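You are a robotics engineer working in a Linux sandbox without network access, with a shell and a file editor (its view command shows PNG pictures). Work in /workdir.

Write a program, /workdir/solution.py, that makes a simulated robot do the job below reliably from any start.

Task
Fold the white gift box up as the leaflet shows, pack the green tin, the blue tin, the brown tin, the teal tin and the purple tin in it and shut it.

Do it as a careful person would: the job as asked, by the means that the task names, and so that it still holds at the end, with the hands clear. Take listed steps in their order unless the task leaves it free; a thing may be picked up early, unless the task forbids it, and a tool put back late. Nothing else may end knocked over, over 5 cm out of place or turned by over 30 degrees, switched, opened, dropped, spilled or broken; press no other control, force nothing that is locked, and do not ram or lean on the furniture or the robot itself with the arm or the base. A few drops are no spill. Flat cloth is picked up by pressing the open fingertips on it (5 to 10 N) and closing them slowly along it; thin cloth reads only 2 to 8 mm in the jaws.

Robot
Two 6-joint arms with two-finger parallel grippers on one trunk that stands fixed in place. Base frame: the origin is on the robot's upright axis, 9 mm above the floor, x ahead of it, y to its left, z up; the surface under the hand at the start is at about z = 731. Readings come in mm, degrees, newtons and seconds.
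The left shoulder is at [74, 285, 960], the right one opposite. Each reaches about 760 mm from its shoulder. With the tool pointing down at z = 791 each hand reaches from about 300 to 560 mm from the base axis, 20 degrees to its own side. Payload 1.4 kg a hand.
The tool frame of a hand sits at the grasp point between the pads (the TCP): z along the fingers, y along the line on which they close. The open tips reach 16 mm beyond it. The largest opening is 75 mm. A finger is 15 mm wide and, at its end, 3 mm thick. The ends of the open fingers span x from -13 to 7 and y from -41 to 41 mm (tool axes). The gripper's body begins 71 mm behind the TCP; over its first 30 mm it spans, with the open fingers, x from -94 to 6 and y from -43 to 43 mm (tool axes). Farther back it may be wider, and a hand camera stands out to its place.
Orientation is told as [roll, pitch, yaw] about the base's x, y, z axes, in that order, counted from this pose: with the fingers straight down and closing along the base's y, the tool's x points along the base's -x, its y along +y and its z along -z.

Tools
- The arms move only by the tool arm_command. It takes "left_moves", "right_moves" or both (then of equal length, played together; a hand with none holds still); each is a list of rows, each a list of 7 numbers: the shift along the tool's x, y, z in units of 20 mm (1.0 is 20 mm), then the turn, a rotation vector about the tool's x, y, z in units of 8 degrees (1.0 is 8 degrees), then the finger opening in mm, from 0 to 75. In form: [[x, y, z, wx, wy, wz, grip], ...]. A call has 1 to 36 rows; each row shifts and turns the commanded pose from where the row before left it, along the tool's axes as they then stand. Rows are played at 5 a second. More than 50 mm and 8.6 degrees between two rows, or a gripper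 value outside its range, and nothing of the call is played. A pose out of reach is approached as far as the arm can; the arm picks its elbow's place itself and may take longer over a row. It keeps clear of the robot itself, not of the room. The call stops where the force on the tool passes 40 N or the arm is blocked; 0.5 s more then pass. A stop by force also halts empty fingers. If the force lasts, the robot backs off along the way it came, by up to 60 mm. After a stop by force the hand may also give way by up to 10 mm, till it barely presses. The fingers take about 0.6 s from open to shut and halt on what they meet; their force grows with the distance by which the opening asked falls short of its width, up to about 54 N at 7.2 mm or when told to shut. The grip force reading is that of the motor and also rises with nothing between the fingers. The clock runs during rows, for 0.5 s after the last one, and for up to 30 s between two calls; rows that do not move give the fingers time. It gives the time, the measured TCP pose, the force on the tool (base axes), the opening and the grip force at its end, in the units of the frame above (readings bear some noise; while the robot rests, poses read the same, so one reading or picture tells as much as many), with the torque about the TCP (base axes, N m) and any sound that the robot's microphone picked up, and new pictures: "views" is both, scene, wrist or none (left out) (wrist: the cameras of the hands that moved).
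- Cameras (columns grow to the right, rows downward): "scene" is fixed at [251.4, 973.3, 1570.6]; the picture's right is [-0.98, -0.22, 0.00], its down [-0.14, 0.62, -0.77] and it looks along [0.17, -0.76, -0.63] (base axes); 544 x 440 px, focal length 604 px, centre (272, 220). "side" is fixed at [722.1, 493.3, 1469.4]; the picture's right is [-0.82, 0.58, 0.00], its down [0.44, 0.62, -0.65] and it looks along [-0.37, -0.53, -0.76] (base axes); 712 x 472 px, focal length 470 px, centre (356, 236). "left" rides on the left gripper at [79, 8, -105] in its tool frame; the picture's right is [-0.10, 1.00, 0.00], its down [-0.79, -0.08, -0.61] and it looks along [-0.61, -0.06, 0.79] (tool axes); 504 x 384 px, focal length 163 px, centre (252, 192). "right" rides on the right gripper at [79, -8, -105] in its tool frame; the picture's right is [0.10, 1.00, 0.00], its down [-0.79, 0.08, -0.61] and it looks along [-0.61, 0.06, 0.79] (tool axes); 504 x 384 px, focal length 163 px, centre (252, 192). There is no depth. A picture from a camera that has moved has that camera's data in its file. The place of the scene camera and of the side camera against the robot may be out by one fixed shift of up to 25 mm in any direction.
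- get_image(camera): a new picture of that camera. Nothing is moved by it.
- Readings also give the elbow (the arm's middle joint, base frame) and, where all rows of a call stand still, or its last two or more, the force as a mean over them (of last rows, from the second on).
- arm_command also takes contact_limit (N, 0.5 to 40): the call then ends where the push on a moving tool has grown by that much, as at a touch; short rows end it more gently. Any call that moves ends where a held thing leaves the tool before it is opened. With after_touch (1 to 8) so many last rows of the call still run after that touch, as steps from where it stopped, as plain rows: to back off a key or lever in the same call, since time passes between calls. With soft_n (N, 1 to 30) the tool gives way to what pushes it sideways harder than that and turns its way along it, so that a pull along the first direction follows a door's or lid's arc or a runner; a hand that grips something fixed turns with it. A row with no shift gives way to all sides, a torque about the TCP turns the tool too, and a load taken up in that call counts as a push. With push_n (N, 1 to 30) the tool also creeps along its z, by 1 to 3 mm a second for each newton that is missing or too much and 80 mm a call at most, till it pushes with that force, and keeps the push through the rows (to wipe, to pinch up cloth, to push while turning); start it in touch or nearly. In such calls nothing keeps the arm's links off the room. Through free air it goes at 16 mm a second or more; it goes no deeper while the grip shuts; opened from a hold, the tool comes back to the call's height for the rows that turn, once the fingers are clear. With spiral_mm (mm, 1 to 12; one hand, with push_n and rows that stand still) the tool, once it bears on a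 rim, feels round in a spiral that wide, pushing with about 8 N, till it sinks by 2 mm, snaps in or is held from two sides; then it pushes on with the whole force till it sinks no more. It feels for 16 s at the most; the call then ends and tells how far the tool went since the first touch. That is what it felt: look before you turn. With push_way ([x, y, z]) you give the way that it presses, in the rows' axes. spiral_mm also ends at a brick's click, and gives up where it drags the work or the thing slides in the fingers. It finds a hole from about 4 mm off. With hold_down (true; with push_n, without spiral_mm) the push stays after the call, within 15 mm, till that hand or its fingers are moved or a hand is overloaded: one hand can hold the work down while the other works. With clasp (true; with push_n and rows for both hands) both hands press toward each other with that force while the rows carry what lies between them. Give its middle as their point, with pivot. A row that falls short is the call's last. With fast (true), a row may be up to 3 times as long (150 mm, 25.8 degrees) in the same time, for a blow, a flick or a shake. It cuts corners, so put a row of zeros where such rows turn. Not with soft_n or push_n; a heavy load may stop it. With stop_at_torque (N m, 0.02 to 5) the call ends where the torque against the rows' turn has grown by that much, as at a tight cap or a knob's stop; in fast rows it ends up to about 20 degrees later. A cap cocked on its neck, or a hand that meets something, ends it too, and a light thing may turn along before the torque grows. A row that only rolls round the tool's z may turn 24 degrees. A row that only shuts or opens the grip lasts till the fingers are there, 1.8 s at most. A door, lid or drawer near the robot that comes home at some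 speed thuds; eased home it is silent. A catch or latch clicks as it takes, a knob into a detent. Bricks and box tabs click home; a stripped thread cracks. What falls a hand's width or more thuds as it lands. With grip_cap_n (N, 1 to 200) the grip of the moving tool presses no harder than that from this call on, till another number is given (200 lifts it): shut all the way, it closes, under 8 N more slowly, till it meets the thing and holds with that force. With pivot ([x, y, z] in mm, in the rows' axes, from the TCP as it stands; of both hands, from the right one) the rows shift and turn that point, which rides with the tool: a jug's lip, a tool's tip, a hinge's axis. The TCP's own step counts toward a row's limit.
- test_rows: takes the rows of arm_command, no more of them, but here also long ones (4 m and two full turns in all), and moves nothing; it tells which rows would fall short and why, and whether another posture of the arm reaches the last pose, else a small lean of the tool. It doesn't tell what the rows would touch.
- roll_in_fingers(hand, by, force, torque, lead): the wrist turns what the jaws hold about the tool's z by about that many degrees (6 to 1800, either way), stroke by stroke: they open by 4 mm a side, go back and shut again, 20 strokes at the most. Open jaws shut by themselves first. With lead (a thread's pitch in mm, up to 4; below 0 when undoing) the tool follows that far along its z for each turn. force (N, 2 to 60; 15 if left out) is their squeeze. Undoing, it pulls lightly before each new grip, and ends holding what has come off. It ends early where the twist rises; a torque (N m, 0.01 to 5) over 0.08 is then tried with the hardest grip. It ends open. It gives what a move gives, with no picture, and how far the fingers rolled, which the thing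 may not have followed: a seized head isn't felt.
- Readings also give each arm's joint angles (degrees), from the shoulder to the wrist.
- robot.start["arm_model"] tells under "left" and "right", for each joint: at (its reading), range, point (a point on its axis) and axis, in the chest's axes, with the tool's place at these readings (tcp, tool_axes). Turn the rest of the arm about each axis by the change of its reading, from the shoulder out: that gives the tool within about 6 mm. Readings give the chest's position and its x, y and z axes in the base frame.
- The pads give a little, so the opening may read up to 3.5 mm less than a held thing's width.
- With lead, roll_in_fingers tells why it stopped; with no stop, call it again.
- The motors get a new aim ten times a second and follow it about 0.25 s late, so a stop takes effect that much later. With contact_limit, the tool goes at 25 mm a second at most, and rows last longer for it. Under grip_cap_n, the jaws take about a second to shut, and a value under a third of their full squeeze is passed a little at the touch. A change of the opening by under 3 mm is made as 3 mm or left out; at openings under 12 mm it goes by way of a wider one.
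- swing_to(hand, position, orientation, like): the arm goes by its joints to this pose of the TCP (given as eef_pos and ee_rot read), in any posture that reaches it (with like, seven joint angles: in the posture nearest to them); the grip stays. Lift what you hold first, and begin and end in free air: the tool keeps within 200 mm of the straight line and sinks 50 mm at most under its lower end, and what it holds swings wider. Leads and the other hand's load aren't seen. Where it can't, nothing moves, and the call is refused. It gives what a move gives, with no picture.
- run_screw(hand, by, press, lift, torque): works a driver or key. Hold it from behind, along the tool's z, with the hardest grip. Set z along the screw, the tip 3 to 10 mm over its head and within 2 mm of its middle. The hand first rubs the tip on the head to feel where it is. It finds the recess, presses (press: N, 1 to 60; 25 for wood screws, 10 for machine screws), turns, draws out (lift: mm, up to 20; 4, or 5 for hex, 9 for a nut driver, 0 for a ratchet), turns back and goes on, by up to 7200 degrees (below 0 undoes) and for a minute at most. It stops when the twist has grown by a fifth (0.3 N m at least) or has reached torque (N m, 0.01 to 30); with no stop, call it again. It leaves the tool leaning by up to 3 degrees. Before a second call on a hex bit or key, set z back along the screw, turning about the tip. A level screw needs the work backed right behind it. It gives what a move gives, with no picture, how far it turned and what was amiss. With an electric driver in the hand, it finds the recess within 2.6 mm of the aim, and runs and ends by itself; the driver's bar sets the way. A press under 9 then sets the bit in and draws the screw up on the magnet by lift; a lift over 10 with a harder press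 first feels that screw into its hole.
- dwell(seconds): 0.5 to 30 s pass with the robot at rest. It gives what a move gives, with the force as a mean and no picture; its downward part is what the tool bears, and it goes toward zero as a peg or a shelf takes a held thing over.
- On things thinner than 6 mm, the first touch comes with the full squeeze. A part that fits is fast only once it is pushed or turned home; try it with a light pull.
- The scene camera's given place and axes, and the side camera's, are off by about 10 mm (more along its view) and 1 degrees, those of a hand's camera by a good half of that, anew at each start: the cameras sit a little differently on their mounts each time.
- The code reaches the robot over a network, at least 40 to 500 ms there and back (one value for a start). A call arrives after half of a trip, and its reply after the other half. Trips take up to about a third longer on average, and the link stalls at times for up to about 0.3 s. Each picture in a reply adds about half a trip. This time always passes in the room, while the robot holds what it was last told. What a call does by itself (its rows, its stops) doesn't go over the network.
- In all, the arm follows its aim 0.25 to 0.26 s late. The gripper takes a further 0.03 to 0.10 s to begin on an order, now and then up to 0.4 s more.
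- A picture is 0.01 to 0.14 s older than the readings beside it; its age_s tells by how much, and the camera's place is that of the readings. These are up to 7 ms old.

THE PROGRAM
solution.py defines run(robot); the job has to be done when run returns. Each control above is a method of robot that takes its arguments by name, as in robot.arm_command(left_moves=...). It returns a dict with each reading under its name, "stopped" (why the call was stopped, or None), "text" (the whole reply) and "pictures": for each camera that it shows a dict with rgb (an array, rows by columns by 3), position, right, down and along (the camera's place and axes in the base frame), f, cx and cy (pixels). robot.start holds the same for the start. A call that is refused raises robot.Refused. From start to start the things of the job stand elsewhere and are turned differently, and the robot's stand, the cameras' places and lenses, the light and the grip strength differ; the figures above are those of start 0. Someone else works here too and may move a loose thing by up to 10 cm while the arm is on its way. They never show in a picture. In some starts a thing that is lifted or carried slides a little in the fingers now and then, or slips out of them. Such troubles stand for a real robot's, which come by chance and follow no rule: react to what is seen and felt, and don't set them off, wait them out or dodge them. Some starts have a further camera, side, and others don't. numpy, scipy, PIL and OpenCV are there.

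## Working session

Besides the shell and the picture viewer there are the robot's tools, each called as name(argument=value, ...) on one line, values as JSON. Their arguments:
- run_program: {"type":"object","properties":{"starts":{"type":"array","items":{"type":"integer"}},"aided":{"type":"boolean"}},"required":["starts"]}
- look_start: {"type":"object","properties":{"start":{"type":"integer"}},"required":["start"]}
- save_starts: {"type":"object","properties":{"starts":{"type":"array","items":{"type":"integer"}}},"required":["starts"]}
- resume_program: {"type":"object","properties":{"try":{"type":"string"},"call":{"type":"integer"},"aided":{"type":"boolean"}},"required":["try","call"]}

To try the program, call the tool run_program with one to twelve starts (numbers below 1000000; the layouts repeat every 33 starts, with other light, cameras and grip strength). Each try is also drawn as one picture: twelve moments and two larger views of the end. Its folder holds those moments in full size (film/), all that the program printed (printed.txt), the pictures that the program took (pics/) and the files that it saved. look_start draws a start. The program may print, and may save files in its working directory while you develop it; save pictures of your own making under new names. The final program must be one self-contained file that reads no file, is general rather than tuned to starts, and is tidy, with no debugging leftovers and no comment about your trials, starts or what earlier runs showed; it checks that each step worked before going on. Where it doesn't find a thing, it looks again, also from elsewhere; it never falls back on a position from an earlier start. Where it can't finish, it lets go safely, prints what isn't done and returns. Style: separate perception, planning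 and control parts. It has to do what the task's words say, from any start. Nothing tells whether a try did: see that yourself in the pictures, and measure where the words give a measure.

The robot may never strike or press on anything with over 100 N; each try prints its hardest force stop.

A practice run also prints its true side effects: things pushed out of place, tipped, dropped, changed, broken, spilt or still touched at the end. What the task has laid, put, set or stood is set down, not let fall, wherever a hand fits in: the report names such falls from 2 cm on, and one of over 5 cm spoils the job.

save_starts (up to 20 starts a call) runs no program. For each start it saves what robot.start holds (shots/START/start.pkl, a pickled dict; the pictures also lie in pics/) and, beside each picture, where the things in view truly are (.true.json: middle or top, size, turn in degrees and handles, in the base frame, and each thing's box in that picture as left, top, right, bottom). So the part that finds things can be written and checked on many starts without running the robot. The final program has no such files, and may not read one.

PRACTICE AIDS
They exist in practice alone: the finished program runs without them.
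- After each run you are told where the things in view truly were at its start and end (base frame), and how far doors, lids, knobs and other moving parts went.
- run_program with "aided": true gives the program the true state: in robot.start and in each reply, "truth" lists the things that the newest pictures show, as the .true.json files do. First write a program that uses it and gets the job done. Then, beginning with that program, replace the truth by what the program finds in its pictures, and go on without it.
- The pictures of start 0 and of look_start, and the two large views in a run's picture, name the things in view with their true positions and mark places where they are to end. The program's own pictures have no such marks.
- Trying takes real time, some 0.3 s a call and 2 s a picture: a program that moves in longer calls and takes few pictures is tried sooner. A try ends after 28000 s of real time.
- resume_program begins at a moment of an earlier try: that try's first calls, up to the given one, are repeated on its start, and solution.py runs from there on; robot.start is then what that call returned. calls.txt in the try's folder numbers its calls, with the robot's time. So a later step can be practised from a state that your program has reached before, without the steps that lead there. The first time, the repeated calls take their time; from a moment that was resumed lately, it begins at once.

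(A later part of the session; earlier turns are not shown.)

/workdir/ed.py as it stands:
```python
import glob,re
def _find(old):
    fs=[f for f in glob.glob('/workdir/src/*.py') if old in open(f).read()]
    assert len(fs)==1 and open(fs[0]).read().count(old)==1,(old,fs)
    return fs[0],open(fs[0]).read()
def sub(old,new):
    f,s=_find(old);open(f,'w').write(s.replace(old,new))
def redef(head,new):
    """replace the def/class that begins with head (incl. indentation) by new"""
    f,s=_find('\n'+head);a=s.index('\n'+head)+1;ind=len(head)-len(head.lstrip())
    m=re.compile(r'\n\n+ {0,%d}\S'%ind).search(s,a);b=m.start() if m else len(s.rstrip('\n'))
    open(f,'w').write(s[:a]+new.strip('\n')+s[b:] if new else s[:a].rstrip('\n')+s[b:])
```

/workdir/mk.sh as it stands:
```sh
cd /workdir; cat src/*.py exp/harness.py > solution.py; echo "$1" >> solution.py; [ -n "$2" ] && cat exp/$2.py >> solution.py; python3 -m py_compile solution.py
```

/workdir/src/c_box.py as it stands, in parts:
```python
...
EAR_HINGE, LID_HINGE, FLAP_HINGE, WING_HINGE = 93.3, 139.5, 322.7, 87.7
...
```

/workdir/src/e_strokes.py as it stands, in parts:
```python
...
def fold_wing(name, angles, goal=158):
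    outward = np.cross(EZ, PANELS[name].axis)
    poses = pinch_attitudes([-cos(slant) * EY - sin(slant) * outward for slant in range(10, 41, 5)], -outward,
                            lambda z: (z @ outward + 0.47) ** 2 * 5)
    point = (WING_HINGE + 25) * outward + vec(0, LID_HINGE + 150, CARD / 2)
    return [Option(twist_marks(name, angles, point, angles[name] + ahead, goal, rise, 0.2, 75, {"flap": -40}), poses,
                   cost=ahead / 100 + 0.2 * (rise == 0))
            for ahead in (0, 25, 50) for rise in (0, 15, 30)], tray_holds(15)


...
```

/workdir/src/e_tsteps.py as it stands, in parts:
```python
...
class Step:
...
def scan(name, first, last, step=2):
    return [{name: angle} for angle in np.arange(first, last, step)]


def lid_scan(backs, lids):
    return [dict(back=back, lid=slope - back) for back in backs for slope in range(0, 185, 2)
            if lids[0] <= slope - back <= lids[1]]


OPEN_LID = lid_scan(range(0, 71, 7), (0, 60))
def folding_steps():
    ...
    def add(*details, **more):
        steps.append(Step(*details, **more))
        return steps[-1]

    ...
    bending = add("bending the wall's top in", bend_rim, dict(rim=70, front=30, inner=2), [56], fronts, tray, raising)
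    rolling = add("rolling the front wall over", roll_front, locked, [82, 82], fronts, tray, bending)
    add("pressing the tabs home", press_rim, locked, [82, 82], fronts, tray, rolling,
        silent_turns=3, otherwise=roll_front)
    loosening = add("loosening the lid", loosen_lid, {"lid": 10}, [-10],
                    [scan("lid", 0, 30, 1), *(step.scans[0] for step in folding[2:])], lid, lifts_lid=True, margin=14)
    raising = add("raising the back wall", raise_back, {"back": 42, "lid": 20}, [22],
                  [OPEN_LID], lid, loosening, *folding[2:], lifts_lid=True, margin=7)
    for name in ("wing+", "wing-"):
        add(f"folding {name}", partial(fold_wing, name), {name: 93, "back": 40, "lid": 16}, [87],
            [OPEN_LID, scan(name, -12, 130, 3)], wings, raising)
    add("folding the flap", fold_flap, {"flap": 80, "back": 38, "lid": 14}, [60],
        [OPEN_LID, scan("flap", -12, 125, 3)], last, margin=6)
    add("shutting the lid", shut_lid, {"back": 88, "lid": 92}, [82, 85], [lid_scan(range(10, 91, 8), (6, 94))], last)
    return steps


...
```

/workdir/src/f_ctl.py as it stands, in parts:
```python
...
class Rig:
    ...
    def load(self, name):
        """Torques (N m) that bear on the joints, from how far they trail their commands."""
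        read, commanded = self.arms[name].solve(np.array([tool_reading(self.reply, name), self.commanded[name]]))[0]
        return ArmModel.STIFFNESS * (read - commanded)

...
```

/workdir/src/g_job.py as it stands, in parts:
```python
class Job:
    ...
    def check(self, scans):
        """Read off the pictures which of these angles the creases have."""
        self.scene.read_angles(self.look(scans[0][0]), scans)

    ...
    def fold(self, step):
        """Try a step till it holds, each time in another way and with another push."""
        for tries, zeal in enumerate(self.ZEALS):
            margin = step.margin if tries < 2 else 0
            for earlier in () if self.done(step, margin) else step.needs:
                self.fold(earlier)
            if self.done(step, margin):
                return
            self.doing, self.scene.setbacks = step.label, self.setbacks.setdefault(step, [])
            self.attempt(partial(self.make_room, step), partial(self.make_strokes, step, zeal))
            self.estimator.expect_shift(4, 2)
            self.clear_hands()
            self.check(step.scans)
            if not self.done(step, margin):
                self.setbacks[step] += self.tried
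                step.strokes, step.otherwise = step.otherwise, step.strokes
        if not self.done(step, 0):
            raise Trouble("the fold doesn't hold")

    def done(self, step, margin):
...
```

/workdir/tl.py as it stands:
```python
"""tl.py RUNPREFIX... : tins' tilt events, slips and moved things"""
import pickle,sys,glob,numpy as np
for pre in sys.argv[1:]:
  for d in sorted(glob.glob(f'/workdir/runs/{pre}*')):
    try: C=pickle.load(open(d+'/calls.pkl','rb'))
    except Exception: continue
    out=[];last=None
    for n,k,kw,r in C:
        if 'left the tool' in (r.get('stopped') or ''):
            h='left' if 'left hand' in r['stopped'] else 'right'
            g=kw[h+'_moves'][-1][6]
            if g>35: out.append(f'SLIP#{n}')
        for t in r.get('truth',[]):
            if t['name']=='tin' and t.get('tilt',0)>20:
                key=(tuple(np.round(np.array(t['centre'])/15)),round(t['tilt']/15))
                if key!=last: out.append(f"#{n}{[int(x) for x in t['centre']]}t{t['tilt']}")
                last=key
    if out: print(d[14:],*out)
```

```bash
cd /workdir && python3 - <<'EOF'
exec(open('/workdir/ed.py').read())
sub('''    for name in ("wing+", "wing-"):
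        add(f"folding {name}", partial(fold_wing, name), {name: 93, "back": 40, "lid": 16}, [87],
            [OPEN_LID, scan(name, -12, 130, 3)], wings, raising)
    add("folding the flap", fold_flap, {"flap": 80, "back": 38, "lid": 14}, [60],
        [OPEN_LID, scan("flap", -12, 125, 3)], last, margin=6)
    add("shutting the lid", shut_lid, {"back": 88, "lid": 92}, [82, 85], [lid_scan(range(10, 91, 8), (6, 94))], last)
''','''    folding = [add(f"folding {name}", partial(fold_wing, name), {name: 93, "back": 40, "lid": 16}, [87],
                   [OPEN_LID, scan(name, -12, 130, 3)], wings, raising, margin=4) for name in ("wing+", "wing-")]
    folding += [add("folding the flap", fold_flap, {"flap": 80, "back": 38, "lid": 14}, [60],
                    [OPEN_LID, scan("flap", -12, 125, 3)], last, margin=6)]
    add("shutting the lid", shut_lid, {"back": 88, "lid": 92}, [82, 85], [lid_scan(range(10, 91, 8), (6, 94))], last,
        *folding)
''')
sub("point = (WING_HINGE + 25) * outward","point = (WING_HINGE + 22) * outward")
sub('''                step.strokes, step.otherwise = step.otherwise, step.strokes
''','''                step.strokes, step.otherwise = step.otherwise, step.strokes
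                if step is self.steps[-1]:
                    self.check([earlier.scans[-1] for earlier in step.needs])
''')
EOF
sed -n '/    def rate_angles/,/^    def /p' src/d_see.py; grep -n "def see_box" -A32 src/d_see.py; ./mk.sh "RESUME=[('121_start272',19)]"
```

```text
    def rate_angles(self, view, trials):
        """How well a picture's edges and colours bear out each trial, a dict of angles for some of the creases."""
        hidden, trials = self.hidden(view), [{**self.angles(), **trial} for trial in trials]
        cover, shown = sum(view.silhouette(angles).astype(np.int16) for angles in trials), hidden == 0
        sure, possible = cover == len(trials), ndimage.maximum_filter(cover > 0, 5)
        around = ndimage.maximum_filter(possible, 45) & ~possible
        card = view.likeness(ndimage.minimum_filter(sure, 5) & shown, around & shown)
        card *= shown & ~ndimage.maximum_filter(sure, 3)
        outlines = (self._outline(view, hidden, view.in_box, angles.values()) for angles in trials)
        return np.array([view.edge_evidence(outline.pixels, outline.normals)
                         + 0.06 * card[view.silhouette(angles)].sum()
                         for outline, angles in zip(outlines, trials)])

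    def search(self, view, millimetres, degrees, without=()):
443:    def see_box(self, view, slide=None, without=()):
444-        """Fit the box, but for what hangs on some creases, to a picture and take the result in, beginning
445-        where a search has found it if there was one. Gives the share of edges that fit, or NaN if few are in sight."""
446-        hidden, start = self.hidden(view), self._camera_in_box(view)
447-        view.in_box, rates = start, self._view_rates(view, start)
448-        noise = np.r_[0.4, 0.4, 0.6, 0.1, 0.1, 0.1, np.minimum(1.0, [self.angle_spread(n) for n in CREASES])]
449-        prior = rates @ self.covariance @ rates.T + np.diag(noise ** 2)
450-        first = start if slide is None else inverse(slide) @ start
451-        change = np.r_[apply(inverse(start), first[:3, 3]), rotation_between(start, first), np.zeros(len(CREASES))]
452-        for narrowing in (1.0, 0.7, 0.45, 0.28, 0.15, 0.07, 0.03, 0.0):
453-            camera = start @ twist(change[:6])
454-            outline = self._outline(view, hidden, camera, self.part("angles") + change[6:],
455-                                    ~self.edges.hanging_on(without))
456-            if (~outline.on_card).sum() < 35:
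457-                return np.nan
458-            slopes = self._outline_rates(outline, camera)
459-            spread = narrowing * np.minimum(np.sqrt(((slopes @ prior) * slopes).sum(1)), 14 if slide is None else 5)
460-            spread += 0.6 + 0.4 * outline.band
461-            misses, contrast = nearest_steps(view.grey, outline.pixels, outline.normals, spread, outline.on_card)
462-            misses -= 0.6 * np.clip(misses, -outline.band, outline.band)
463-            trust = np.clip(contrast / np.where(outline.on_card, 0.06, 0.12) - 0.3, 0, 1) / (1 + outline.on_card)
464-            step, information = robust_step(slopes, misses, 0.5 * trust / spread ** 2, spread,
465-                                            np.linalg.inv(prior), change)
466-            change += step
467-        fits = (np.abs(misses) < 1.2 + 0.4 * outline.band) & (trust > 0.1)
468-        quality = np.average(fits, weights=np.where(outline.on_card, 0.2, 1))
469-        self.last = (view, hidden, outline, fits)  # DEV
470-        if quality > 0.45:
471-            self._absorb(rates, prior, change, information)
472-            view.in_box = start @ twist(change[:6])
473-        return quality
474-
```

resume_program(try="121_start272", call=852, aided=true)

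```text
start 272: the program ran to its end; ended at 2759 s after 616 calls; force stops 0; side effects: none; picture: runs/123_start272/film.png
truly, at the start (base frame, mm): white gift box middle [515.0, -77.0, 740.0], turned -19.0 degrees; tin middle [321.0, -196.0, 752.0], turned 57.0 degrees; white gift box inside top [515.0, -75.0, 742.0], turned -19.0 degrees; tin middle [435.0, -387.0, 752.0], turned 164.0 degrees; tin middle [563.0, -368.0, 752.0], turned -37.0 degrees; tin middle [713.0, -382.0, 752.0], turned 149.0 degrees; tin middle [772.0, -270.0, 752.0], turned 76.0 degrees; white gift box left side middle [407.0, -41.0, 740.0], turned to 0.0 degrees (shut 90.0, open 0.0); white gift box left back ear middle [445.0, 71.0, 740.0], turned to 0.0 degrees (shut 90.0, open 0.0); white gift box left front ear middle [369.0, -155.0, 740.0], turned to 0.0 degrees (shut 90.0, open 0.0); white gift box inner wall middle [461.0, -236.0, 740.0], turned to 0.0 degrees (shut 90.0, open 0.0); driftwood stick middle [370.0, -518.0, 747.0], turned -100.0 degrees; white gift box wall top middle [469.0, -212.0, 740.0], turned to 0.0 degrees (shut 90.0, open 0.0); white gift box left lid wing middle [491.0, 178.0, 740.0], turned to 0.0 degrees (shut 90.0, open 0.0); white gift box back wall middle [552.0, 35.0, 740.0], turned to -0.0 degrees (shut 90.0, open 0.0); white gift box front wall middle [477.0, -189.0, 740.0], turned to -0.0 degrees (shut 90.0, open 0.0)
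truly, at the end (base frame, mm): white gift box middle [421.0, 13.0, 740.0], turned 9.0 degrees; tin middle [379.0, -39.0, 755.0], turned 66.0 degrees; white gift box inside top [421.0, 15.0, 742.0], turned 9.0 degrees; tin middle [370.0, 55.0, 755.0], turned 176.0 degrees; tin middle [423.0, 15.0, 755.0], turned -28.0 degrees; tin middle [462.0, 69.0, 755.0], turned -165.0 degrees; tin middle [473.0, -24.0, 755.0], turned 165.0 degrees; driftwood stick middle [370.0, -518.0, 747.0], turned -100.0 degrees; drag knob middle [464.0, 472.0, 748.0], turned -97.0 degrees; driftwood stick middle [427.0, -540.0, 747.0], turned -99.0 degrees; new spool middle [563.0, 460.0, 759.0], turned 173.0 degrees; driftwood stick middle [490.0, -523.0, 747.0], turned -95.0 degrees; white gift box lid middle [407.0, 103.0, 860.0], turned to 58.8 degrees (shut 90.0, open 0.0); white gift box lid flap middle [413.0, 65.0, 961.0], turned to 3.0 degrees (shut 90.0, open 0.0); white gift box left lid wing middle [322.0, 73.0, 857.0], turned to 86.8 degrees (shut 90.0, open 0.0); white gift box right lid wing middle [495.0, 100.0, 857.0], turned to 91.2 degrees (shut 90.0, open 0.0)
truly, parts that move: white gift box left side turns from 90 (shut) to 0 (open) degrees: 0 at the start, 0 to 89.6 on the way, 89.6 at the end; white gift box left back ear turns from 90 (shut) to 0 (open) degrees: 0 at the start, 0 to 90.1 on the way, 86.5 at the end; white gift box left front ear turns from 90 (shut) to 0 (open) degrees: 0 at the start, 0 to 89.6 on the way, 89.5 at the end; white gift box inner wall turns from 90 (shut) to 0 (open) degrees: 0 at the start, 0 to 89.2 on the way, 87.8 at the end; white gift box wall top turns from 90 (shut) to 0 (open) degrees: 0 at the start, 0 to 91.4 on the way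, 91.2 at the end; white gift box left lid wing turns from 90 (shut) to 0 (open) degrees: 0 at the start, 0 to 145.5 on the way, 86.8 at the end; white gift box back wall turns from 90 (shut) to 0 (open) degrees: -0 at the start, -0 to 90.6 on the way, 51.9 at the end; white gift box front wall turns from 90 (shut) to 0 (open) degrees: -0 at the start, -0 to 89.6 on the way, 89.3 at the end
                                                                                                                                                                                                                                                                                                                                                                                                                                                                                                                                                                                                                                                                                                                                                                                                                                                                                                                                                                                                                                                                                                                                                                                                                                                                                                                                                                                                                                                                                                                                                                                                                                                                                                                                                                                                                                                                                                                                                                                                                                                                                      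                                                                                                                                                                                                                                                                                                                                                                                                                                                                                                            .
```

```bash
cd /workdir && cut -c1-190 runs/123_start272/printed.txt | sed 's/  */ /g; s/front ear-=[0-9/]* //; s/rim=[0-9/]* //; s/inner=[0-9/]* //' | head -70
```

```text
 check #856 box[419 26 736 1] err[4 8 -3 1] back=30/30 lid=11/10
19 shutting the lid #856
 r[0 -45](90,20,0) #859 0.4
 !! 876 ['stopped in row 20 (left hand): the held thing left the tool; the commanded pose is now the measured one']
 l[-89 234](-87,29,-4) #866 
 check #893 box[417 29 736 3] err[4 10 -3 2] back=32/31 lid=6/7 wing-=77/74
 r[0 -45](90,20,0) #896 0.1
 l[-93 238](-87,32,-4) #903 
folding wing-: there is nothing between the fingers
 check #927 box[418 28 736 3] err[5 9 -3 2] back=21/24 lid=13/10 wing-=76/74
 goal [448 168 15] []
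 l[92 0](-90,15,0) #930 
 moved #948 box[444 161 736 15] err[1 9 -3 1] front ear-=80/90
 r[0 -45](-30,20,25) tins=-2 #951 0.2
 l[35 319](0,32,-24) #958 
raising the back wall: there is nothing between the fingers
 check #976 box[444 161 736 15] err[1 8 -3 1] back=31/27 lid=4/10
 goal [434 21 27] []
 l[-92 0](-90,15,0) #979 
 moved #997 box[436 30 736 27] err[4 10 -3 1] front ear+=97/90 front ear-=80/90
 r[0 -45](90,20,0) #1000 0.1
 l[-93 244](-87,30,-4) #1007 
folding wing-: there is nothing between the fingers
 check #1031 box[437 29 736 27] err[5 9 -3 1] front ear+=97/90 back=14/22 lid=19/10 wing-=73/74
 goal [417 29 3] []
 r[-92 0](90,15,0) #1034 
 moved #1052 box[415 30 736 6] err[4 9 -3 2] front ear+=97/90 front ear-=80/90
 r[0 -45](-30,20,25) tins=-2 #1055 -0.9
 l[35 322](-0,40,-24) other arm=0 #1062 
raising the back wall: there is nothing between the fingers
 check #1080 box[414 32 736 6] err[3 10 -3 2] front ear+=97/90 back=21/22 lid=11/10
 goal [454 192 14] []
 l[92 0](-90,15,0) #1083 
 moved #1099 box[448 186 736 14] err[0 9 -3 1] front ear+=97/90 front ear-=80/90
 r[0 -45](-30,20,25) tins=-2 #1104 -0.1
 l[35 323](0,32,-24) #1111 
raising the back wall: there is nothing between the fingers
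 check #1129 box[449 187 736 14] err[1 10 -3 1] front ear+=97/90 back=31/27 lid=5/10
 goal [449 107 38] []
 l[-92 0](-90,15,0) #1132 
 moved #1150 box[449 112 736 39] err[3 9 -3 1] front ear+=97/90 front ear-=80/90
 r[-45 10](-0,20,12) #1155 0.1
 l[-94 242](-87,19,-4) #1162 
folding wing-: there is nothing between the fingers
 check #1186 box[448 113 736 39] err[2 10 -3 1] front ear+=97/90 back=20/22 lid=11/9 wing-=75/74
 goal [458 33 -1] []
 l[-92 0](-90,15,0) #1189 
 moved #1207 box[462 39 736 0] err[4 10 -3 1] front ear+=97/90 front ear-=80/90
 r[0 -45](-0,-0,25) tins=-3 #1210 5.8
 l[-35 325](0,32,-24) #1217 
raising the back wall: there is nothing between the fingers
 check #1235 box[462 40 736 0] err[4 11 -3 1] front ear+=97/90 back=22/23 lid=12/11
 goal [442 220 4] []
 l[-92 0](-90,15,0) #1238 
 moved #1258 box[440 216 736 3] err[-0 11 -3 1] front ear+=97/90 front ear-=80/90
 r[0 -45](90,42,0) box=-3 #1261 -0.6
 l[-35 320](0,32,-24) #1268 
raising the back wall: there is nothing between the fingers
 check #1286 box[439 215 736 3] err[-1 10 -3 1] front ear+=97/90 back=27/28 lid=11/10
 goal [429 -45 39] []
 l[-92 0](-90,15,0) #1289 
 moved #1309 box[432 -40 736 39] err[7 10 -3 1] front ear+=97/90 inner=95/88
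 r[0 -45](-90,20,0) #1312 0.4
 l[-93 240](-87,17,-4) #1319 
 check #1346 box[431 -39 736 39] err[6 9 -3 1] front ear+=97/90 back=28/29 lid=8/8 wing-=91/87 flap=78/47
 goal [411 21 -1] []
 l[92 0](-90,15,0) #1351 
 moved #1371 box[412 23 736 1] err[4 10 -3 2] front ear+=97/90 flap=78/47
 l[0 269](0,15,-50) #1374 
 miss [2.9 4.2 1.1]
```

```bash
cd /workdir && python3 - <<'EOF'
exec(open('/workdir/ed.py').read())
sub('''    folding = [add(f"folding {name}", partial(fold_wing, name), {name: 93, "back": 40, "lid": 16}, [87],
                   [OPEN_LID, scan(name, -12, 130, 3)], wings, raising, margin=4) for name in ("wing+", "wing-")]
    folding += [add("folding the flap", fold_flap, {"flap": 80, "back": 38, "lid": 14}, [60],
                    [OPEN_LID, scan("flap", -12, 125, 3)], last, margin=6)]
    add("shutting the lid", shut_lid, {"back": 88, "lid": 92}, [82, 85], [lid_scan(range(10, 91, 8), (6, 94))], last,
        *folding)
''','''    for name in ("wing+", "wing-"):
        add(f"folding {name}", partial(fold_wing, name), {name: 93, "back": 40, "lid": 16}, [87],
            [OPEN_LID, scan(name, -12, 130, 3)], wings, raising, margin=4)
    add("folding the flap", fold_flap, {"flap": 80, "back": 38, "lid": 14}, [60],
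        [OPEN_LID, scan("flap", -12, 125, 3)], last, margin=6)
    add("shutting the lid", shut_lid, {"back": 88, "lid": 92}, [82, 85], [lid_scan(range(10, 91, 8), (6, 94))], last)
''')
sub('''                if step is self.steps[-1]:
                    self.check([earlier.scans[-1] for earlier in step.needs])
''','')
EOF
diff -r src src_bak_120 | grep -c '^<'; grep -H "^15 folding" runs/121_start27[025]/printed.txt runs/115_start{204,214,216,229}/printed.txt; ./mk.sh "RESUME=[('121_start272',15),('121_start270',15),('121_start275',15),('115_start204',15),('115_start214',15),('115_start216',15),('115_start229',15)];STEPS=2"
```

```text
9
runs/121_start270/printed.txt:15 folding wing+ #689
runs/121_start272/printed.txt:15 folding wing+ #542
runs/121_start275/printed.txt:15 folding wing+ #805
runs/115_start204/printed.txt:15 folding wing+ #719
runs/115_start214/printed.txt:15 folding wing+ #582
runs/115_start216/printed.txt:15 folding wing+ #687
runs/115_start229/printed.txt:15 folding wing+ #656
```

resume_program(try="121_start272", call=542, aided=true)

```text
start 272: the program ran to its end; ended at 1313 s after 134 calls; force stops 0; side effects: none; picture: runs/124_start272/film.png
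truly, at the start (base frame, mm): white gift box middle [515.0, -77.0, 740.0], turned -19.0 degrees; tin middle [321.0, -196.0, 752.0], turned 57.0 degrees; white gift box inside top [515.0, -75.0, 742.0], turned -19.0 degrees; tin middle [435.0, -387.0, 752.0], turned 164.0 degrees; tin middle [563.0, -368.0, 752.0], turned -37.0 degrees; tin middle [713.0, -382.0, 752.0], turned 149.0 degrees; tin middle [772.0, -270.0, 752.0], turned 76.0 degrees; white gift box left side middle [407.0, -41.0, 740.0], turned to 0.0 degrees (shut 90.0, open 0.0); white gift box left back ear middle [445.0, 71.0, 740.0], turned to 0.0 degrees (shut 90.0, open 0.0); white gift box left front ear middle [369.0, -155.0, 740.0], turned to 0.0 degrees (shut 90.0, open 0.0); white gift box inner wall middle [461.0, -236.0, 740.0], turned to 0.0 degrees (shut 90.0, open 0.0); driftwood stick middle [370.0, -518.0, 747.0], turned -100.0 degrees; white gift box wall top middle [469.0, -212.0, 740.0], turned to 0.0 degrees (shut 90.0, open 0.0); white gift box left lid wing middle [491.0, 178.0, 740.0], turned to 0.0 degrees (shut 90.0, open 0.0); white gift box back wall middle [552.0, 35.0, 740.0], turned to -0.0 degrees (shut 90.0, open 0.0); white gift box front wall middle [477.0, -189.0, 740.0], turned to -0.0 degrees (shut 90.0, open 0.0)
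truly, at the end (base frame, mm): white gift box middle [426.0, -19.0, 740.0], turned 40.0 degrees; tin middle [321.0, -196.0, 752.0], turned 57.0 degrees; white gift box inside top [425.0, -17.0, 742.0], turned 40.0 degrees; tin middle [435.0, -387.0, 752.0], turned 164.0 degrees; tin middle [563.0, -368.0, 752.0], turned -37.0 degrees; tin middle [713.0, -382.0, 752.0], turned 149.0 degrees; tin middle [772.0, -270.0, 752.0], turned 76.0 degrees; white gift box lid flap middle [259.0, 180.0, 920.0], turned to -1.3 degrees (shut 90.0, open 0.0); white gift box right lid wing middle [377.0, 173.0, 851.0], turned to 93.3 degrees (shut 90.0, open 0.0); drag knob middle [464.0, 472.0, 748.0], turned -97.0 degrees; driftwood stick middle [370.0, -518.0, 747.0], turned -100.0 degrees; driftwood stick middle [427.0, -540.0, 747.0], turned -99.0 degrees; white gift box lid middle [304.0, 126.0, 838.0], turned to 8.1 degrees (shut 90.0, open 0.0); new spool middle [563.0, 460.0, 759.0], turned 173.0 degrees; driftwood stick middle [490.0, -523.0, 747.0], turned -95.0 degrees; white gift box left lid wing middle [246.0, 62.0, 851.0], turned to 93.4 degrees (shut 90.0, open 0.0)
truly, parts that move: white gift box left side turns from 90 (shut) to 0 (open) degrees: 0 at the start, 0 to 137.3 on the way, 89.1 at the end; white gift box left back ear turns from 90 (shut) to 0 (open) degrees: 0 at the start, -6.1 to 136.4 on the way, 84.8 at the end; white gift box left front ear turns from 90 (shut) to 0 (open) degrees: 0 at the start, -1.2 to 138.7 on the way, 89.5 at the end; white gift box inner wall turns from 90 (shut) to 0 (open) degrees: 0 at the start, 0 to 109.1 on the way, 89.1 at the end; white gift box wall top turns from 90 (shut) to 0 (open) degrees: 0 at the start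, -0.1 to 116.7 on the way, 89.9 at the end; white gift box left lid wing turns from 90 (shut) to 0 (open) degrees: 0 at the start, -0.3 to 155.8 on the way, 93.4 at the end; white gift box back wall turns from 90 (shut) to 0 (open) degrees: -0 at the start, -0 to 51.9 on the way, 41.4 at the end; white gift box front wall turns from 90 (shut) to 0 (open) degrees: -0 at the start, -0.1 to 90.7 on the way, 89.3 at the end
                                                                                                                                                                                                                                                                                                                                                                                                                                                                                                                                                                                                                                                                                                                                                                                                                                                                                                                                                                                                                                                                                                                                                                                                                                                                                                                                                                                                                                                                                                                                                                                                                                                                                                                                                                                                                                                                                                                                                                                                                                                       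                                                                                                                                                                                                                                                                                                                                                                                                                                                                                                                                           .
```

```bash
cd /workdir && cut -c1-190 runs/124_start272/printed.txt | sed 's/  */ /g; s/front ear-=[0-9/]* //; s/rim=[0-9/]* //; s/inner=[0-9/]* //' | head -20; python3 sm.py 121 | grep -v start267 | sed -E 's/\([^)]*\)//g; s/G\[[^]]*\]/G/g; s/#[0-9]+//g; s/  */ /g' | fold -w 220; python3 tl.py 121 | cut -c1-200
```

```text
15 folding wing+ #542
 goal [434 -10 41] []
 r[-92 -40](90,-0,0) #545 
 moved #565 box[431 -11 737 41] err[5 9 -2 1] inner=97/89
 r[-45 10](-90,-0,0) #568 0.4
 l[110 219](-94,17,3) #575 
 check #602 box[432 -11 737 40] err[5 8 -2 1] back=43/42 lid=10/10 wing+=94/93
16 folding wing- #602
 r[-45 -20](-90,-0,0) #605 0.7
 l[-110 219](-86,27,-3) #612 
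 check #641 box[431 -11 737 41] err[5 8 -2 1] back=39/42 lid=11/8 wing-=89/89
 r[-45 10](-90,-0,0) #644 0.4
 l[-88 209](-86,15,-3) #651 
 check #676 box[431 -10 737 41] err[5 9 -2 1] back=42/41 lid=8/8 wing-=97/93
END 314s 245M cpu 42s calls 676 views 23 every row is in reach
 
== 121_start270 0 G [blue, brown, green] | 1 | 2 3 4 5 6 7 8 9 10 11 !609 ['heard: click, click'] | 12 13 14 15 G | 16 | 17 G | 18 19 END 2049s 435M cpu 289 | 
== 121_start272 0 1 2 3 4 5 6 7 G | 8 9 10 11 !470 ['heard: click, click'] | 12 13 14 15 G | 16 17 G | 18 <the purple tin isn't where it should be> | 19 <something is in the way> <something is in the way> <something is i
n the way> G <something is in the way> G <something is in the way> <something is in the way> <something is in the way> <the fold doesn't hold> END 2093s 460M cpu 267 | 
== 121_start273 0 1 G [green, blue] | 2 3 4 | 5 6 7 8 9 10 11 !536 ['heard: click, click'] | 12 13 14 15 G | 16 17 G | 18 19 END 1867s 470M cpu 271 | 
== 121_start275 0 G [green, blue] <the lid lies under the robot's chest> G | 1 | 2 3 4 | 5 6 7 8 9 10 11 !619 ['heard: click, click'] | 12 13 G | 14 G <the two hands can't get there together> G G | 15 G | 16 | 17 G | 18 
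19 END 2634s 436M cpu 490 | 
== 121_start279 0 1 G | 2 3 4 5 6 7 8 9 G | 10 11 !498 ['heard: click, click'] | 12 13 | 14 x G <there is nothing between the fingers> G | 15 G | 16 G | 17 G | 18 <there is nothing between the fingers> <the purple tin is
n't where it should be> | 19 END 2243s 518M cpu 308 | 
== 121_start282 0 1 | 2 3 4 G [green] | 5 6 7 8 9 G | 10 G | 11 !721 ['heard: click, click'] | 12 13 | 14 15 G | 16 17 G | 18 <the purple tin isn't where it should be> | 19 END 2304s 435M cpu 284 | 
== 121_start285 0 1 G | 2 3 4 5 6 7 G | 8 9 10 11 !465 ['heard: click, click'] | 12 13 14 15 G | 16 17 G | 18 <there is nothing between the fingers> | 19 END 1746s 459M cpu 246 | 
== 121_start292 0 | 1 G [blue, green] | 2 3 4 5 G | 6 7 8 9 10 11 !524 ['heard: click, click'] | 12 13 | 14 G | 15 G | 16 17 G | 18 19 END 1999s 435M cpu 292 | 
== 121_start295 0 G [teal, green] | 1 | 2 3 4 5 G [blue] <stopped in row 4 : the held thing left the tool;> G [blue] | 6 7 8 9 10 11 !565 ['heard: click, click'] | 12 13 14 15 G | 16 17 G | 18 19 END 1989s 436M cpu 305 |
 
121_start295 SLIP#258
```

save_starts(starts=[297,298,299,300,301,302,303,304,305,306,307,308,309,310,311,312,313,314,315,316])

```text
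shots/297: start.pkl, pics/000_scene.true.json, pics/000_right.true.json, pics/000_left.true.json, pics/000_side.true.json
shots/298: start.pkl, pics/000_scene.true.json, pics/000_right.true.json, pics/000_left.true.json, pics/000_side.true.json
shots/299: start.pkl, pics/000_scene.true.json, pics/000_right.true.json, pics/000_left.true.json, pics/000_side.true.json
shots/300: start.pkl, pics/000_scene.true.json, pics/000_right.true.json, pics/000_left.true.json, pics/000_side.true.json
shots/301: start.pkl, pics/000_scene.true.json, pics/000_right.true.json, pics/000_left.true.json, pics/000_side.true.json
shots/302: start.pkl, pics/000_scene.true.json, pics/000_right.true.json, pics/000_left.true.json, pics/000_side.true.json
shots/303: start.pkl, pics/000_scene.true.json, pics/000_right.true.json, pics/000_left.true.json, pics/000_side.true.json
shots/304: start.pkl, pics/000_scene.true.json, pics/000_right.true.json, pics/000_left.true.json, pics/000_side.true.json
shots/305: start.pkl, pics/000_scene.true.json, pics/000_right.true.json, pics/000_left.true.json, pics/000_side.true.json
shots/306: start.pkl, pics/000_scene.true.json, pics/000_right.true.json, pics/000_left.true.json, pics/000_side.true.json
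shots/307: start.pkl, pics/000_scene.true.json, pics/000_right.true.json, pics/000_left.true.json, pics/000_side.true.json
shots/308: start.pkl, pics/000_scene.true.json, pics/000_right.true.json, pics/000_left.true.json, pics/000_side.true.json
shots/309: start.pkl, pics/000_scene.true.json, pics/000_right.true.json, pics/000_left.true.json, pics/000_side.true.json
shots/310: start.pkl, pics/000_scene.true.json, pics/000_right.true.json, pics/000_left.true.json, pics/000_side.true.json
shots/311: start.pkl, pics/000_scene.true.json, pics/000_right.true.json, pics/000_left.true.json, pics/000_side.true.json
shots/312: start.pkl, pics/000_scene.true.json, pics/000_right.true.json, pics/000_left.true.json, pics/000_side.true.json
shots/313: start.pkl, pics/000_scene.true.json, pics/000_right.true.json, pics/000_left.true.json, pics/000_side.true.json
shots/314: start.pkl, pics/000_scene.true.json, pics/000_right.true.json, pics/000_left.true.json, pics/000_side.true.json
shots/315: start.pkl, pics/000_scene.true.json, pics/000_right.true.json, pics/000_left.true.json, pics/000_side.true.json
shots/316: start.pkl, pics/000_scene.true.json, pics/000_right.true.json, pics/000_left.true.json, pics/000_side.true.json
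```

```bash
cd /workdir && cat > t_st2.py <<'EOF'
import glob,json,pickle,collections,os
L=collections.defaultdict(lambda:collections.defaultdict(set))
for f in glob.glob('shots/*/pics/*.true.json'):
    n=int(f.split('/')[1]);j=json.load(open(f));j=j if isinstance(j,list) else j.get('things',[])
    for t in j:
        if t['name']=='white gift box': L[n%33][(round(t['centre'][0]/4)*4,round(t['centre'][1]/4)*4,round(t['yaw']))].add(n)
for n,v in pickle.load(open('/tmp/stands.pkl','rb')).items(): L[n%33][(round(v[5][0]/4)*4,round(v[5][1]/4)*4,round(v[6]))].add(n)
print(sum(len(s) for l in L.values() for s in l.values()))
for k in sorted(L): print(k,*[f'{p}{sorted(s) if len(L[k])>1 else len(s)}'.replace(' ','') for p,s in L[k].items()],end=' | ')
EOF
python3 t_st2.py | fold -w 220
```

```text
92
0 (332,12,-9)4 | 1 (360,96,-25)2 | 2 (356,40,-1)2 | 3 (256,112,38)[3] (432,272,-7)[102,201,300] (472,216,-7)[69] | 4 (376,0,25)5 | 5 (376,48,-2)3 | 6 (488,248,15)7 | 7 (284,292,39)3 | 8 (516,-76,-19)2 | 9 (448,172,-11)[9
,75,174] (448,176,-11)[273,306] | 10 (460,124,27)2 | 11 (280,200,47)5 | 12 (356,148,-24)4 | 13 (396,84,10)3 | 14 (324,40,13)3 | 15 (464,188,3)4 | 16 (504,-16,19)3 | 17 (396,8,1)2 | 18 (396,252,4)2 | 19 (508,-40,22)2 | 20
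 (360,16,16)1 | 21 (488,-24,-10)1 | 22 (320,140,1)2 | 23 (328,72,-9)2 | 24 (384,192,-6)3 | 25 (488,24,-2)3 | 26 (372,60,10)1 | 27 (392,180,9)1 | 28 (488,116,-6)4 | 29 (452,28,8)1 | 30 (332,172,26)[30] (296,112,26)[162] |
 31 (416,240,38)3 | 
```

```bash
cd /workdir && cp -r src src_bak_125 && ./mk.sh ""
```

```text
(no output)
```

run_program(starts=[267,302,309,311,317,320,321,322,324,327], aided=true)

```text
start 267: the program ran to its end; ended at 1627 s after 791 calls; force stops 0; side effects: none; picture: runs/126_start267/film.png
truly, at the start (base frame, mm): white gift box middle [254.0, 113.0, 746.0], turned 38.0 degrees; tin middle [441.0, -297.0, 758.0], turned 128.0 degrees; white gift box inside top [253.0, 115.0, 748.0], turned 38.0 degrees; tin middle [475.0, -26.0, 758.0], turned -108.0 degrees; tin middle [657.0, 33.0, 758.0], turned 108.0 degrees; tin middle [412.0, -196.0, 758.0], turned 58.0 degrees; tin middle [626.0, -59.0, 758.0], turned 35.0 degrees; white gift box right side middle [343.0, 183.0, 746.0], turned to 0.0 degrees (shut 90.0, open 0.0); white gift box right front ear middle [417.0, 88.0, 746.0], turned to -0.0 degrees (shut 90.0, open 0.0); white gift box right back ear middle [271.0, 275.0, 746.0], turned to 0.0 degrees (shut 90.0, open 0.0); leaflet middle [523.0, 333.0, 877.0], turned -55.0 degrees; white gift box front wall middle [327.0, 20.0, 746.0], turned to -0.0 degrees (shut 90.0, open 0.0); white gift box wall top middle [342.0, 1.0, 746.0], turned to -0.0 degrees (shut 90.0, open 0.0); white gift box back wall middle [181.0, 206.0, 746.0], turned to -0.0 degrees (shut 90.0, open 0.0); white gift box left front ear middle [239.0, -51.0, 746.0], turned to -0.0 degrees (shut 90.0, open 0.0); white gift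 box inner wall middle [357.0, -19.0, 746.0], turned to 0.0 degrees (shut 90.0, open 0.0)
truly, at the end (base frame, mm): white gift box middle [363.0, -25.0, 746.0], turned 9.0 degrees; tin middle [441.0, -297.0, 758.0], turned 128.0 degrees; white gift box inside top [363.0, -23.0, 748.0], turned 9.0 degrees; tin middle [573.0, -11.0, 758.0], turned -109.0 degrees; tin middle [657.0, 33.0, 758.0], turned 108.0 degrees; tin middle [489.0, -360.0, 758.0], turned 58.0 degrees; tin middle [626.0, -59.0, 758.0], turned 35.0 degrees; leaflet middle [523.0, 333.0, 877.0], turned -55.0 degrees; white gift box lid flap middle [310.0, 309.0, 775.0], turned to 0.9 degrees (shut 90.0, open 0.0); white gift box right lid wing middle [429.0, 222.0, 761.0], turned to 1.2 degrees (shut 90.0, open 0.0); white gift box lid middle [327.0, 203.0, 760.0], turned to 4.7 degrees (shut 90.0, open 0.0); garage door panel middle [601.0, 572.0, 980.0], turned to -0.0 degrees (shut 0.0, open 88.0); white gift box left lid wing middle [224.0, 189.0, 761.0], turned to 1.2 degrees (shut 90.0, open 0.0); driftwood stick middle [545.0, -340.0, 753.0], turned -59.0 degrees; white gift box wall top middle [378.0, -117.0, 790.0], turned to 80.4 degrees (shut 90.0, open 0.0); white gift box right back ear middle [415.0, 82.0, 768.0], turned to 81.3 degrees (shut 90.0, open 0.0)
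truly, parts that move: white gift box right side turns from 90 (shut) to 0 (open) degrees: 0 at the start, 0 to 137.4 on the way, 89.3 at the end; white gift box right front ear turns from 90 (shut) to 0 (open) degrees: -0 at the start, -6.2 to 136 on the way, 89.5 at the end; white gift box right back ear turns from 90 (shut) to 0 (open) degrees: 0 at the start, -1.1 to 138 on the way, 81.3 at the end; white gift box front wall turns from 90 (shut) to 0 (open) degrees: -0 at the start, -0 to 90.7 on the way, 89.4 at the end; white gift box wall top turns from 90 (shut) to 0 (open) degrees: -0 at the start, -0 to 116.6 on the way, 80.4 at the end; white gift box back wall turns from 90 (shut) to 0 (open) degrees: -0 at the start, -0 to 19.7 on the way, 2.8 at the end; white gift box left front ear turns from 90 (shut) to 0 (open) degrees: -0 at the start, -6.3 to 139.7 on the way, 89.5 at the end; white gift box inner wall turns from 90 (shut) to 0 (open) degrees: 0 at the start, 0 to 100.5 on the way, 98.5 at the end
                                                                                                                                                                                                                                                                                                                                                                                                                                                                                                                                                                                                                                                                                                                                                                                                                                                                                                                                                                                                                                                                                                                                                                                                                                                                                                                                                                                                                     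                                                                                                                                                                                                                                                                                                                                                                                                                                                                                                                                                                                                                                                                                                                                                                                                                                                                                                                                                                                                                                                                                                                                                                             .

start 302: the program ran to its end; ended at 1823 s after 1000 calls; force stops 0; side effects: none; picture: runs/126_start302/film.png
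truly, at the start (base frame, mm): white gift box middle [378.0, 47.0, 738.0], turned -2.0 degrees; tin middle [264.0, -175.0, 750.0], turned 125.0 degrees; white gift box inside top [378.0, 49.0, 740.0], turned -2.0 degrees; tin middle [385.0, -234.0, 750.0], turned 14.0 degrees; tin middle [685.0, -129.0, 750.0], turned 140.0 degrees; tin middle [490.0, -208.0, 750.0], turned -169.0 degrees; tin middle [610.0, -216.0, 750.0], turned -102.0 degrees; white gift box left side middle [265.0, 51.0, 738.0], turned to 0.0 degrees (shut 90.0, open 0.0); white gift box left back ear middle [269.0, 169.0, 738.0], turned to 0.0 degrees (shut 90.0, open 0.0); white gift box back wall middle [382.0, 166.0, 738.0], turned to -0.0 degrees (shut 90.0, open 0.0); white gift box front wall middle [375.0, -71.0, 738.0], turned to -0.0 degrees (shut 90.0, open 0.0); white gift box left front ear middle [262.0, -69.0, 738.0], turned to 0.0 degrees (shut 90.0, open 0.0); white gift box inner wall middle [373.0, -120.0, 738.0], turned to 0.0 degrees (shut 90.0, open 0.0); white gift box right side middle [491.0, 44.0, 738.0], turned to 0.0 degrees (shut 90.0, open 0.0); white gift box wall top middle [374.0, -96.0, 738.0], turned to 0.0 degrees (shut 90.0, open 0.0); white gift box right back ear middle [495.0, 161.0, 738.0], turned to 0.0 degrees (shut 90.0, open 0.0)
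truly, at the end (base frame, mm): white gift box middle [407.0, 21.0, 738.0], turned 2.0 degrees; driftwood stick middle [289.0, -392.0, 745.0], turned -97.0 degrees; driftwood stick middle [347.0, -411.0, 745.0], turned -96.0 degrees; driftwood stick middle [409.0, -390.0, 745.0], turned -92.0 degrees; driftwood stick middle [467.0, -428.0, 745.0], turned -100.0 degrees; new spool middle [426.0, 596.0, 757.0], turned 176.0 degrees; drag knob middle [327.0, 603.0, 746.0], turned -94.0 degrees; driftwood stick middle [528.0, -412.0, 745.0], turned -93.0 degrees; corroded spool middle [556.0, 588.0, 757.0], turned 176.0 degrees; white gift box wall top middle [412.0, -107.0, 770.0], turned to 62.3 degrees (shut 90.0, open 0.0); white gift box inner wall middle [411.0, -86.0, 779.0], turned to 60.4 degrees (shut 90.0, open 0.0); white gift box left front ear middle [346.0, -77.0, 760.0], turned to 85.7 degrees (shut 90.0, open 0.0); white gift box back wall middle [403.0, 118.0, 760.0], turned to 87.4 degrees (shut 90.0, open 0.0); white gift box front wall middle [412.0, -92.0, 753.0], turned to 41.1 degrees (shut 90.0, open 0.0); leaflet middle [673.0, 189.0, 870.0], turned -90.0 degrees; white gift box right front ear middle [475.0, -72.0, 760.0], turned to 85.7 degrees (shut 90.0, open 0.0)
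truly, parts that move: white gift box left side turns from 90 (shut) to 0 (open) degrees: 0 at the start, 0 to 138.7 on the way, 89.5 at the end; white gift box left back ear turns from 90 (shut) to 0 (open) degrees: 0 at the start, -9.1 to 138 on the way, 91.1 at the end; white gift box back wall turns from 90 (shut) to 0 (open) degrees: -0 at the start, -0.3 to 90.9 on the way, 87.4 at the end; white gift box front wall turns from 90 (shut) to 0 (open) degrees: -0 at the start, -0 to 90.8 on the way, 41.1 at the end; white gift box left front ear turns from 90 (shut) to 0 (open) degrees: 0 at the start, -0.9 to 142.2 on the way, 85.7 at the end; white gift box inner wall turns from 90 (shut) to 0 (open) degrees: 0 at the start, -0.1 to 110.8 on the way, 60.4 at the end; white gift box right side turns from 90 (shut) to 0 (open) degrees: 0 at the start, 0 to 136.3 on the way, 89.5 at the end; white gift box wall top turns from 90 (shut) to 0 (open) degrees: 0 at the start, 0 to 113.5 on the way, 62.3 at the end
                                                                                                                                                                                                                                                                                                                                                                                                                                                                                                                                                                                                                                                                                                                                                                                                                                                                                                                                                                                                                                                                                                                                                                                                                                                                                                                                                                                                                           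                                                                                                                                                                                                                                                                                                                                                                                                                                                                                                                                                                                                                                                                                                                                                                                                                                                                                                                                                                                                                                                                                                                                                                       .

start 309: the program ran to its end; ended at 1947 s after 938 calls; force stops 0; side effects: none; picture: runs/126_start309/film.png
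truly, at the start (base frame, mm): white gift box middle [357.0, 147.0, 746.0], turned -24.0 degrees; tin middle [239.0, -73.0, 758.0], turned -10.0 degrees; white gift box inside top [358.0, 149.0, 748.0], turned -24.0 degrees; tin middle [594.0, -212.0, 758.0], turned -2.0 degrees; tin middle [507.0, -73.0, 758.0], turned -31.0 degrees; tin middle [447.0, -189.0, 758.0], turned -25.0 degrees; tin middle [602.0, -115.0, 758.0], turned -107.0 degrees; white gift box front wall middle [308.0, 39.0, 746.0], turned to -0.0 degrees (shut 90.0, open 0.0); white gift box wall top middle [298.0, 17.0, 746.0], turned to 0.0 degrees (shut 90.0, open 0.0); white gift box inner wall middle [288.0, -6.0, 746.0], turned to 0.0 degrees (shut 90.0, open 0.0); white gift box left front ear middle [205.0, 84.0, 746.0], turned to 0.0 degrees (shut 90.0, open 0.0); driftwood stick middle [377.0, -339.0, 753.0], turned -97.0 degrees; white gift box left side middle [254.0, 194.0, 746.0], turned to 0.0 degrees (shut 90.0, open 0.0); driftwood stick middle [257.0, -330.0, 753.0], turned -102.0 degrees; driftwood stick middle [313.0, -354.0, 753.0], turned -101.0 degrees; white gift box right front ear middle [410.0, -9.0, 746.0], turned to 0.0 degrees (shut 90.0, open 0.0)
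truly, at the end (base frame, mm): white gift box middle [413.0, 56.0, 746.0], turned 4.0 degrees; white gift box inside top [412.0, 58.0, 748.0], turned 4.0 degrees; driftwood stick middle [313.0, -354.0, 753.0], turned -101.0 degrees; driftwood stick middle [377.0, -339.0, 753.0], turned -97.0 degrees; driftwood stick middle [257.0, -330.0, 753.0], turned -102.0 degrees; driftwood stick middle [430.0, -383.0, 753.0], turned -105.0 degrees; driftwood stick middle [493.0, -372.0, 753.0], turned -98.0 degrees; stone tree base middle [349.0, -542.0, 874.0], turned -99.0 degrees; drag knob middle [388.0, 657.0, 754.0], turned -99.0 degrees; leaflet middle [610.0, -583.0, 877.0], turned -99.0 degrees; new spool middle [486.0, 641.0, 765.0], turned 171.0 degrees; white gift box wall top middle [419.0, -37.0, 790.0], turned to 80.7 degrees (shut 90.0, open 0.0); white gift box front wall middle [419.0, -41.0, 768.0], turned to 89.4 degrees (shut 90.0, open 0.0); driftwood stick middle [374.0, -703.0, 753.0], turned -94.0 degrees; white gift box inner wall middle [418.0, -33.0, 769.0], turned to 98.2 degrees (shut 90.0, open 0.0); driftwood stick middle [437.0, -723.0, 753.0], turned -96.0 degrees
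truly, parts that move: white gift box front wall turns from 90 (shut) to 0 (open) degrees: -0 at the start, -0 to 90.8 on the way, 89.4 at the end; white gift box wall top turns from 90 (shut) to 0 (open) degrees: 0 at the start, -0.1 to 108.9 on the way, 80.7 at the end; white gift box inner wall turns from 90 (shut) to 0 (open) degrees: 0 at the start, -0.1 to 110.5 on the way, 98.2 at the end; white gift box left front ear turns from 90 (shut) to 0 (open) degrees: 0 at the start, -0.9 to 136.1 on the way, 89.5 at the end; white gift box left side turns from 90 (shut) to 0 (open) degrees: 0 at the start, 0 to 137.2 on the way, 89.4 at the end; white gift box right front ear turns from 90 (shut) to 0 (open) degrees: 0 at the start, -8.5 to 142.3 on the way, 89.5 at the end; white gift box back wall turns from 90 (shut) to 0 (open) degrees: -0 at the start, -0.6 to 90.6 on the way, 88.1 at the end; white gift box lid turns from 90 (shut) to 0 (open) degrees: 0 at the start, -0.4 to 93.9 on the way, 93.9 at the end
                                                                                                                                                                                                                                                                                                                                                                                                                                                                                                                                                                                                                                                                                                                                                                                                                                                                                                                                                                                                                                                                                                                                                                                                                                                                                                                                                                                                                         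                                                                                                                                                                                                                                                                                                                                                                                                                                                                                                                                                                                                                                                                                                                                                                                                                                                                                                                                                                                                                                                                                                                                                                         .

start 311: the program ran to its end; ended at 1681 s after 978 calls; force stops 0; side effects: none; picture: runs/126_start311/film.png
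truly, at the start (base frame, mm): white gift box middle [323.0, 41.0, 745.0], turned 13.0 degrees; tin middle [549.0, -232.0, 757.0], turned 150.0 degrees; white gift box inside top [323.0, 43.0, 747.0], turned 13.0 degrees; tin middle [298.0, -249.0, 757.0], turned -148.0 degrees; tin middle [445.0, -188.0, 757.0], turned 1.0 degrees; tin middle [611.0, -139.0, 757.0], turned 53.0 degrees; tin middle [472.0, -290.0, 757.0], turned 2.0 degrees; white gift box left side middle [213.0, 16.0, 745.0], turned to 0.0 degrees (shut 90.0, open 0.0); white gift box back wall middle [297.0, 157.0, 745.0], turned to -0.0 degrees (shut 90.0, open 0.0); white gift box left back ear middle [187.0, 131.0, 745.0], turned to 0.0 degrees (shut 90.0, open 0.0); white gift box front wall middle [349.0, -74.0, 745.0], turned to -0.0 degrees (shut 90.0, open 0.0); white gift box inner wall middle [360.0, -122.0, 745.0], turned to 0.0 degrees (shut 90.0, open 0.0); white gift box left front ear middle [240.0, -101.0, 745.0], turned to 0.0 degrees (shut 90.0, open 0.0); white gift box wall top middle [355.0, -98.0, 745.0], turned to 0.0 degrees (shut 90.0, open 0.0); white gift box right side middle [433.0, 67.0, 745.0], turned to 0.0 degrees (shut 90.0, open 0.0); driftwood stick middle [301.0, -421.0, 752.0], turned -91.0 degrees
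truly, at the end (base frame, mm): driftwood stick middle [301.0, -421.0, 752.0], turned -91.0 degrees; driftwood stick middle [361.0, -434.0, 752.0], turned -90.0 degrees; driftwood stick middle [420.0, -407.0, 752.0], turned -86.0 degrees; new spool middle [341.0, 576.0, 764.0], turned -178.0 degrees; driftwood stick middle [482.0, -440.0, 752.0], turned -94.0 degrees; corroded spool middle [471.0, 580.0, 764.0], turned -178.0 degrees; driftwood stick middle [541.0, -418.0, 752.0], turned -87.0 degrees; drag knob middle [241.0, 572.0, 753.0], turned -88.0 degrees; stone tree base middle [432.0, -612.0, 873.0], turned -88.0 degrees; white gift box wall top middle [414.0, -78.0, 789.0], turned to 80.8 degrees (shut 90.0, open 0.0); white gift box front wall middle [414.0, -81.0, 767.0], turned to 89.4 degrees (shut 90.0, open 0.0); leaflet middle [653.0, 199.0, 876.0], turned -91.0 degrees; white gift box back wall middle [404.0, 113.0, 767.0], turned to 87.2 degrees (shut 90.0, open 0.0); white gift box inner wall middle [414.0, -74.0, 768.0], turned to 98.1 degrees (shut 90.0, open 0.0); leaflet middle [650.0, 736.0, 876.0], turned -88.0 degrees; white gift box left side middle [317.0, 10.0, 767.0], turned to 89.5 degrees (shut 90.0, open 0.0)
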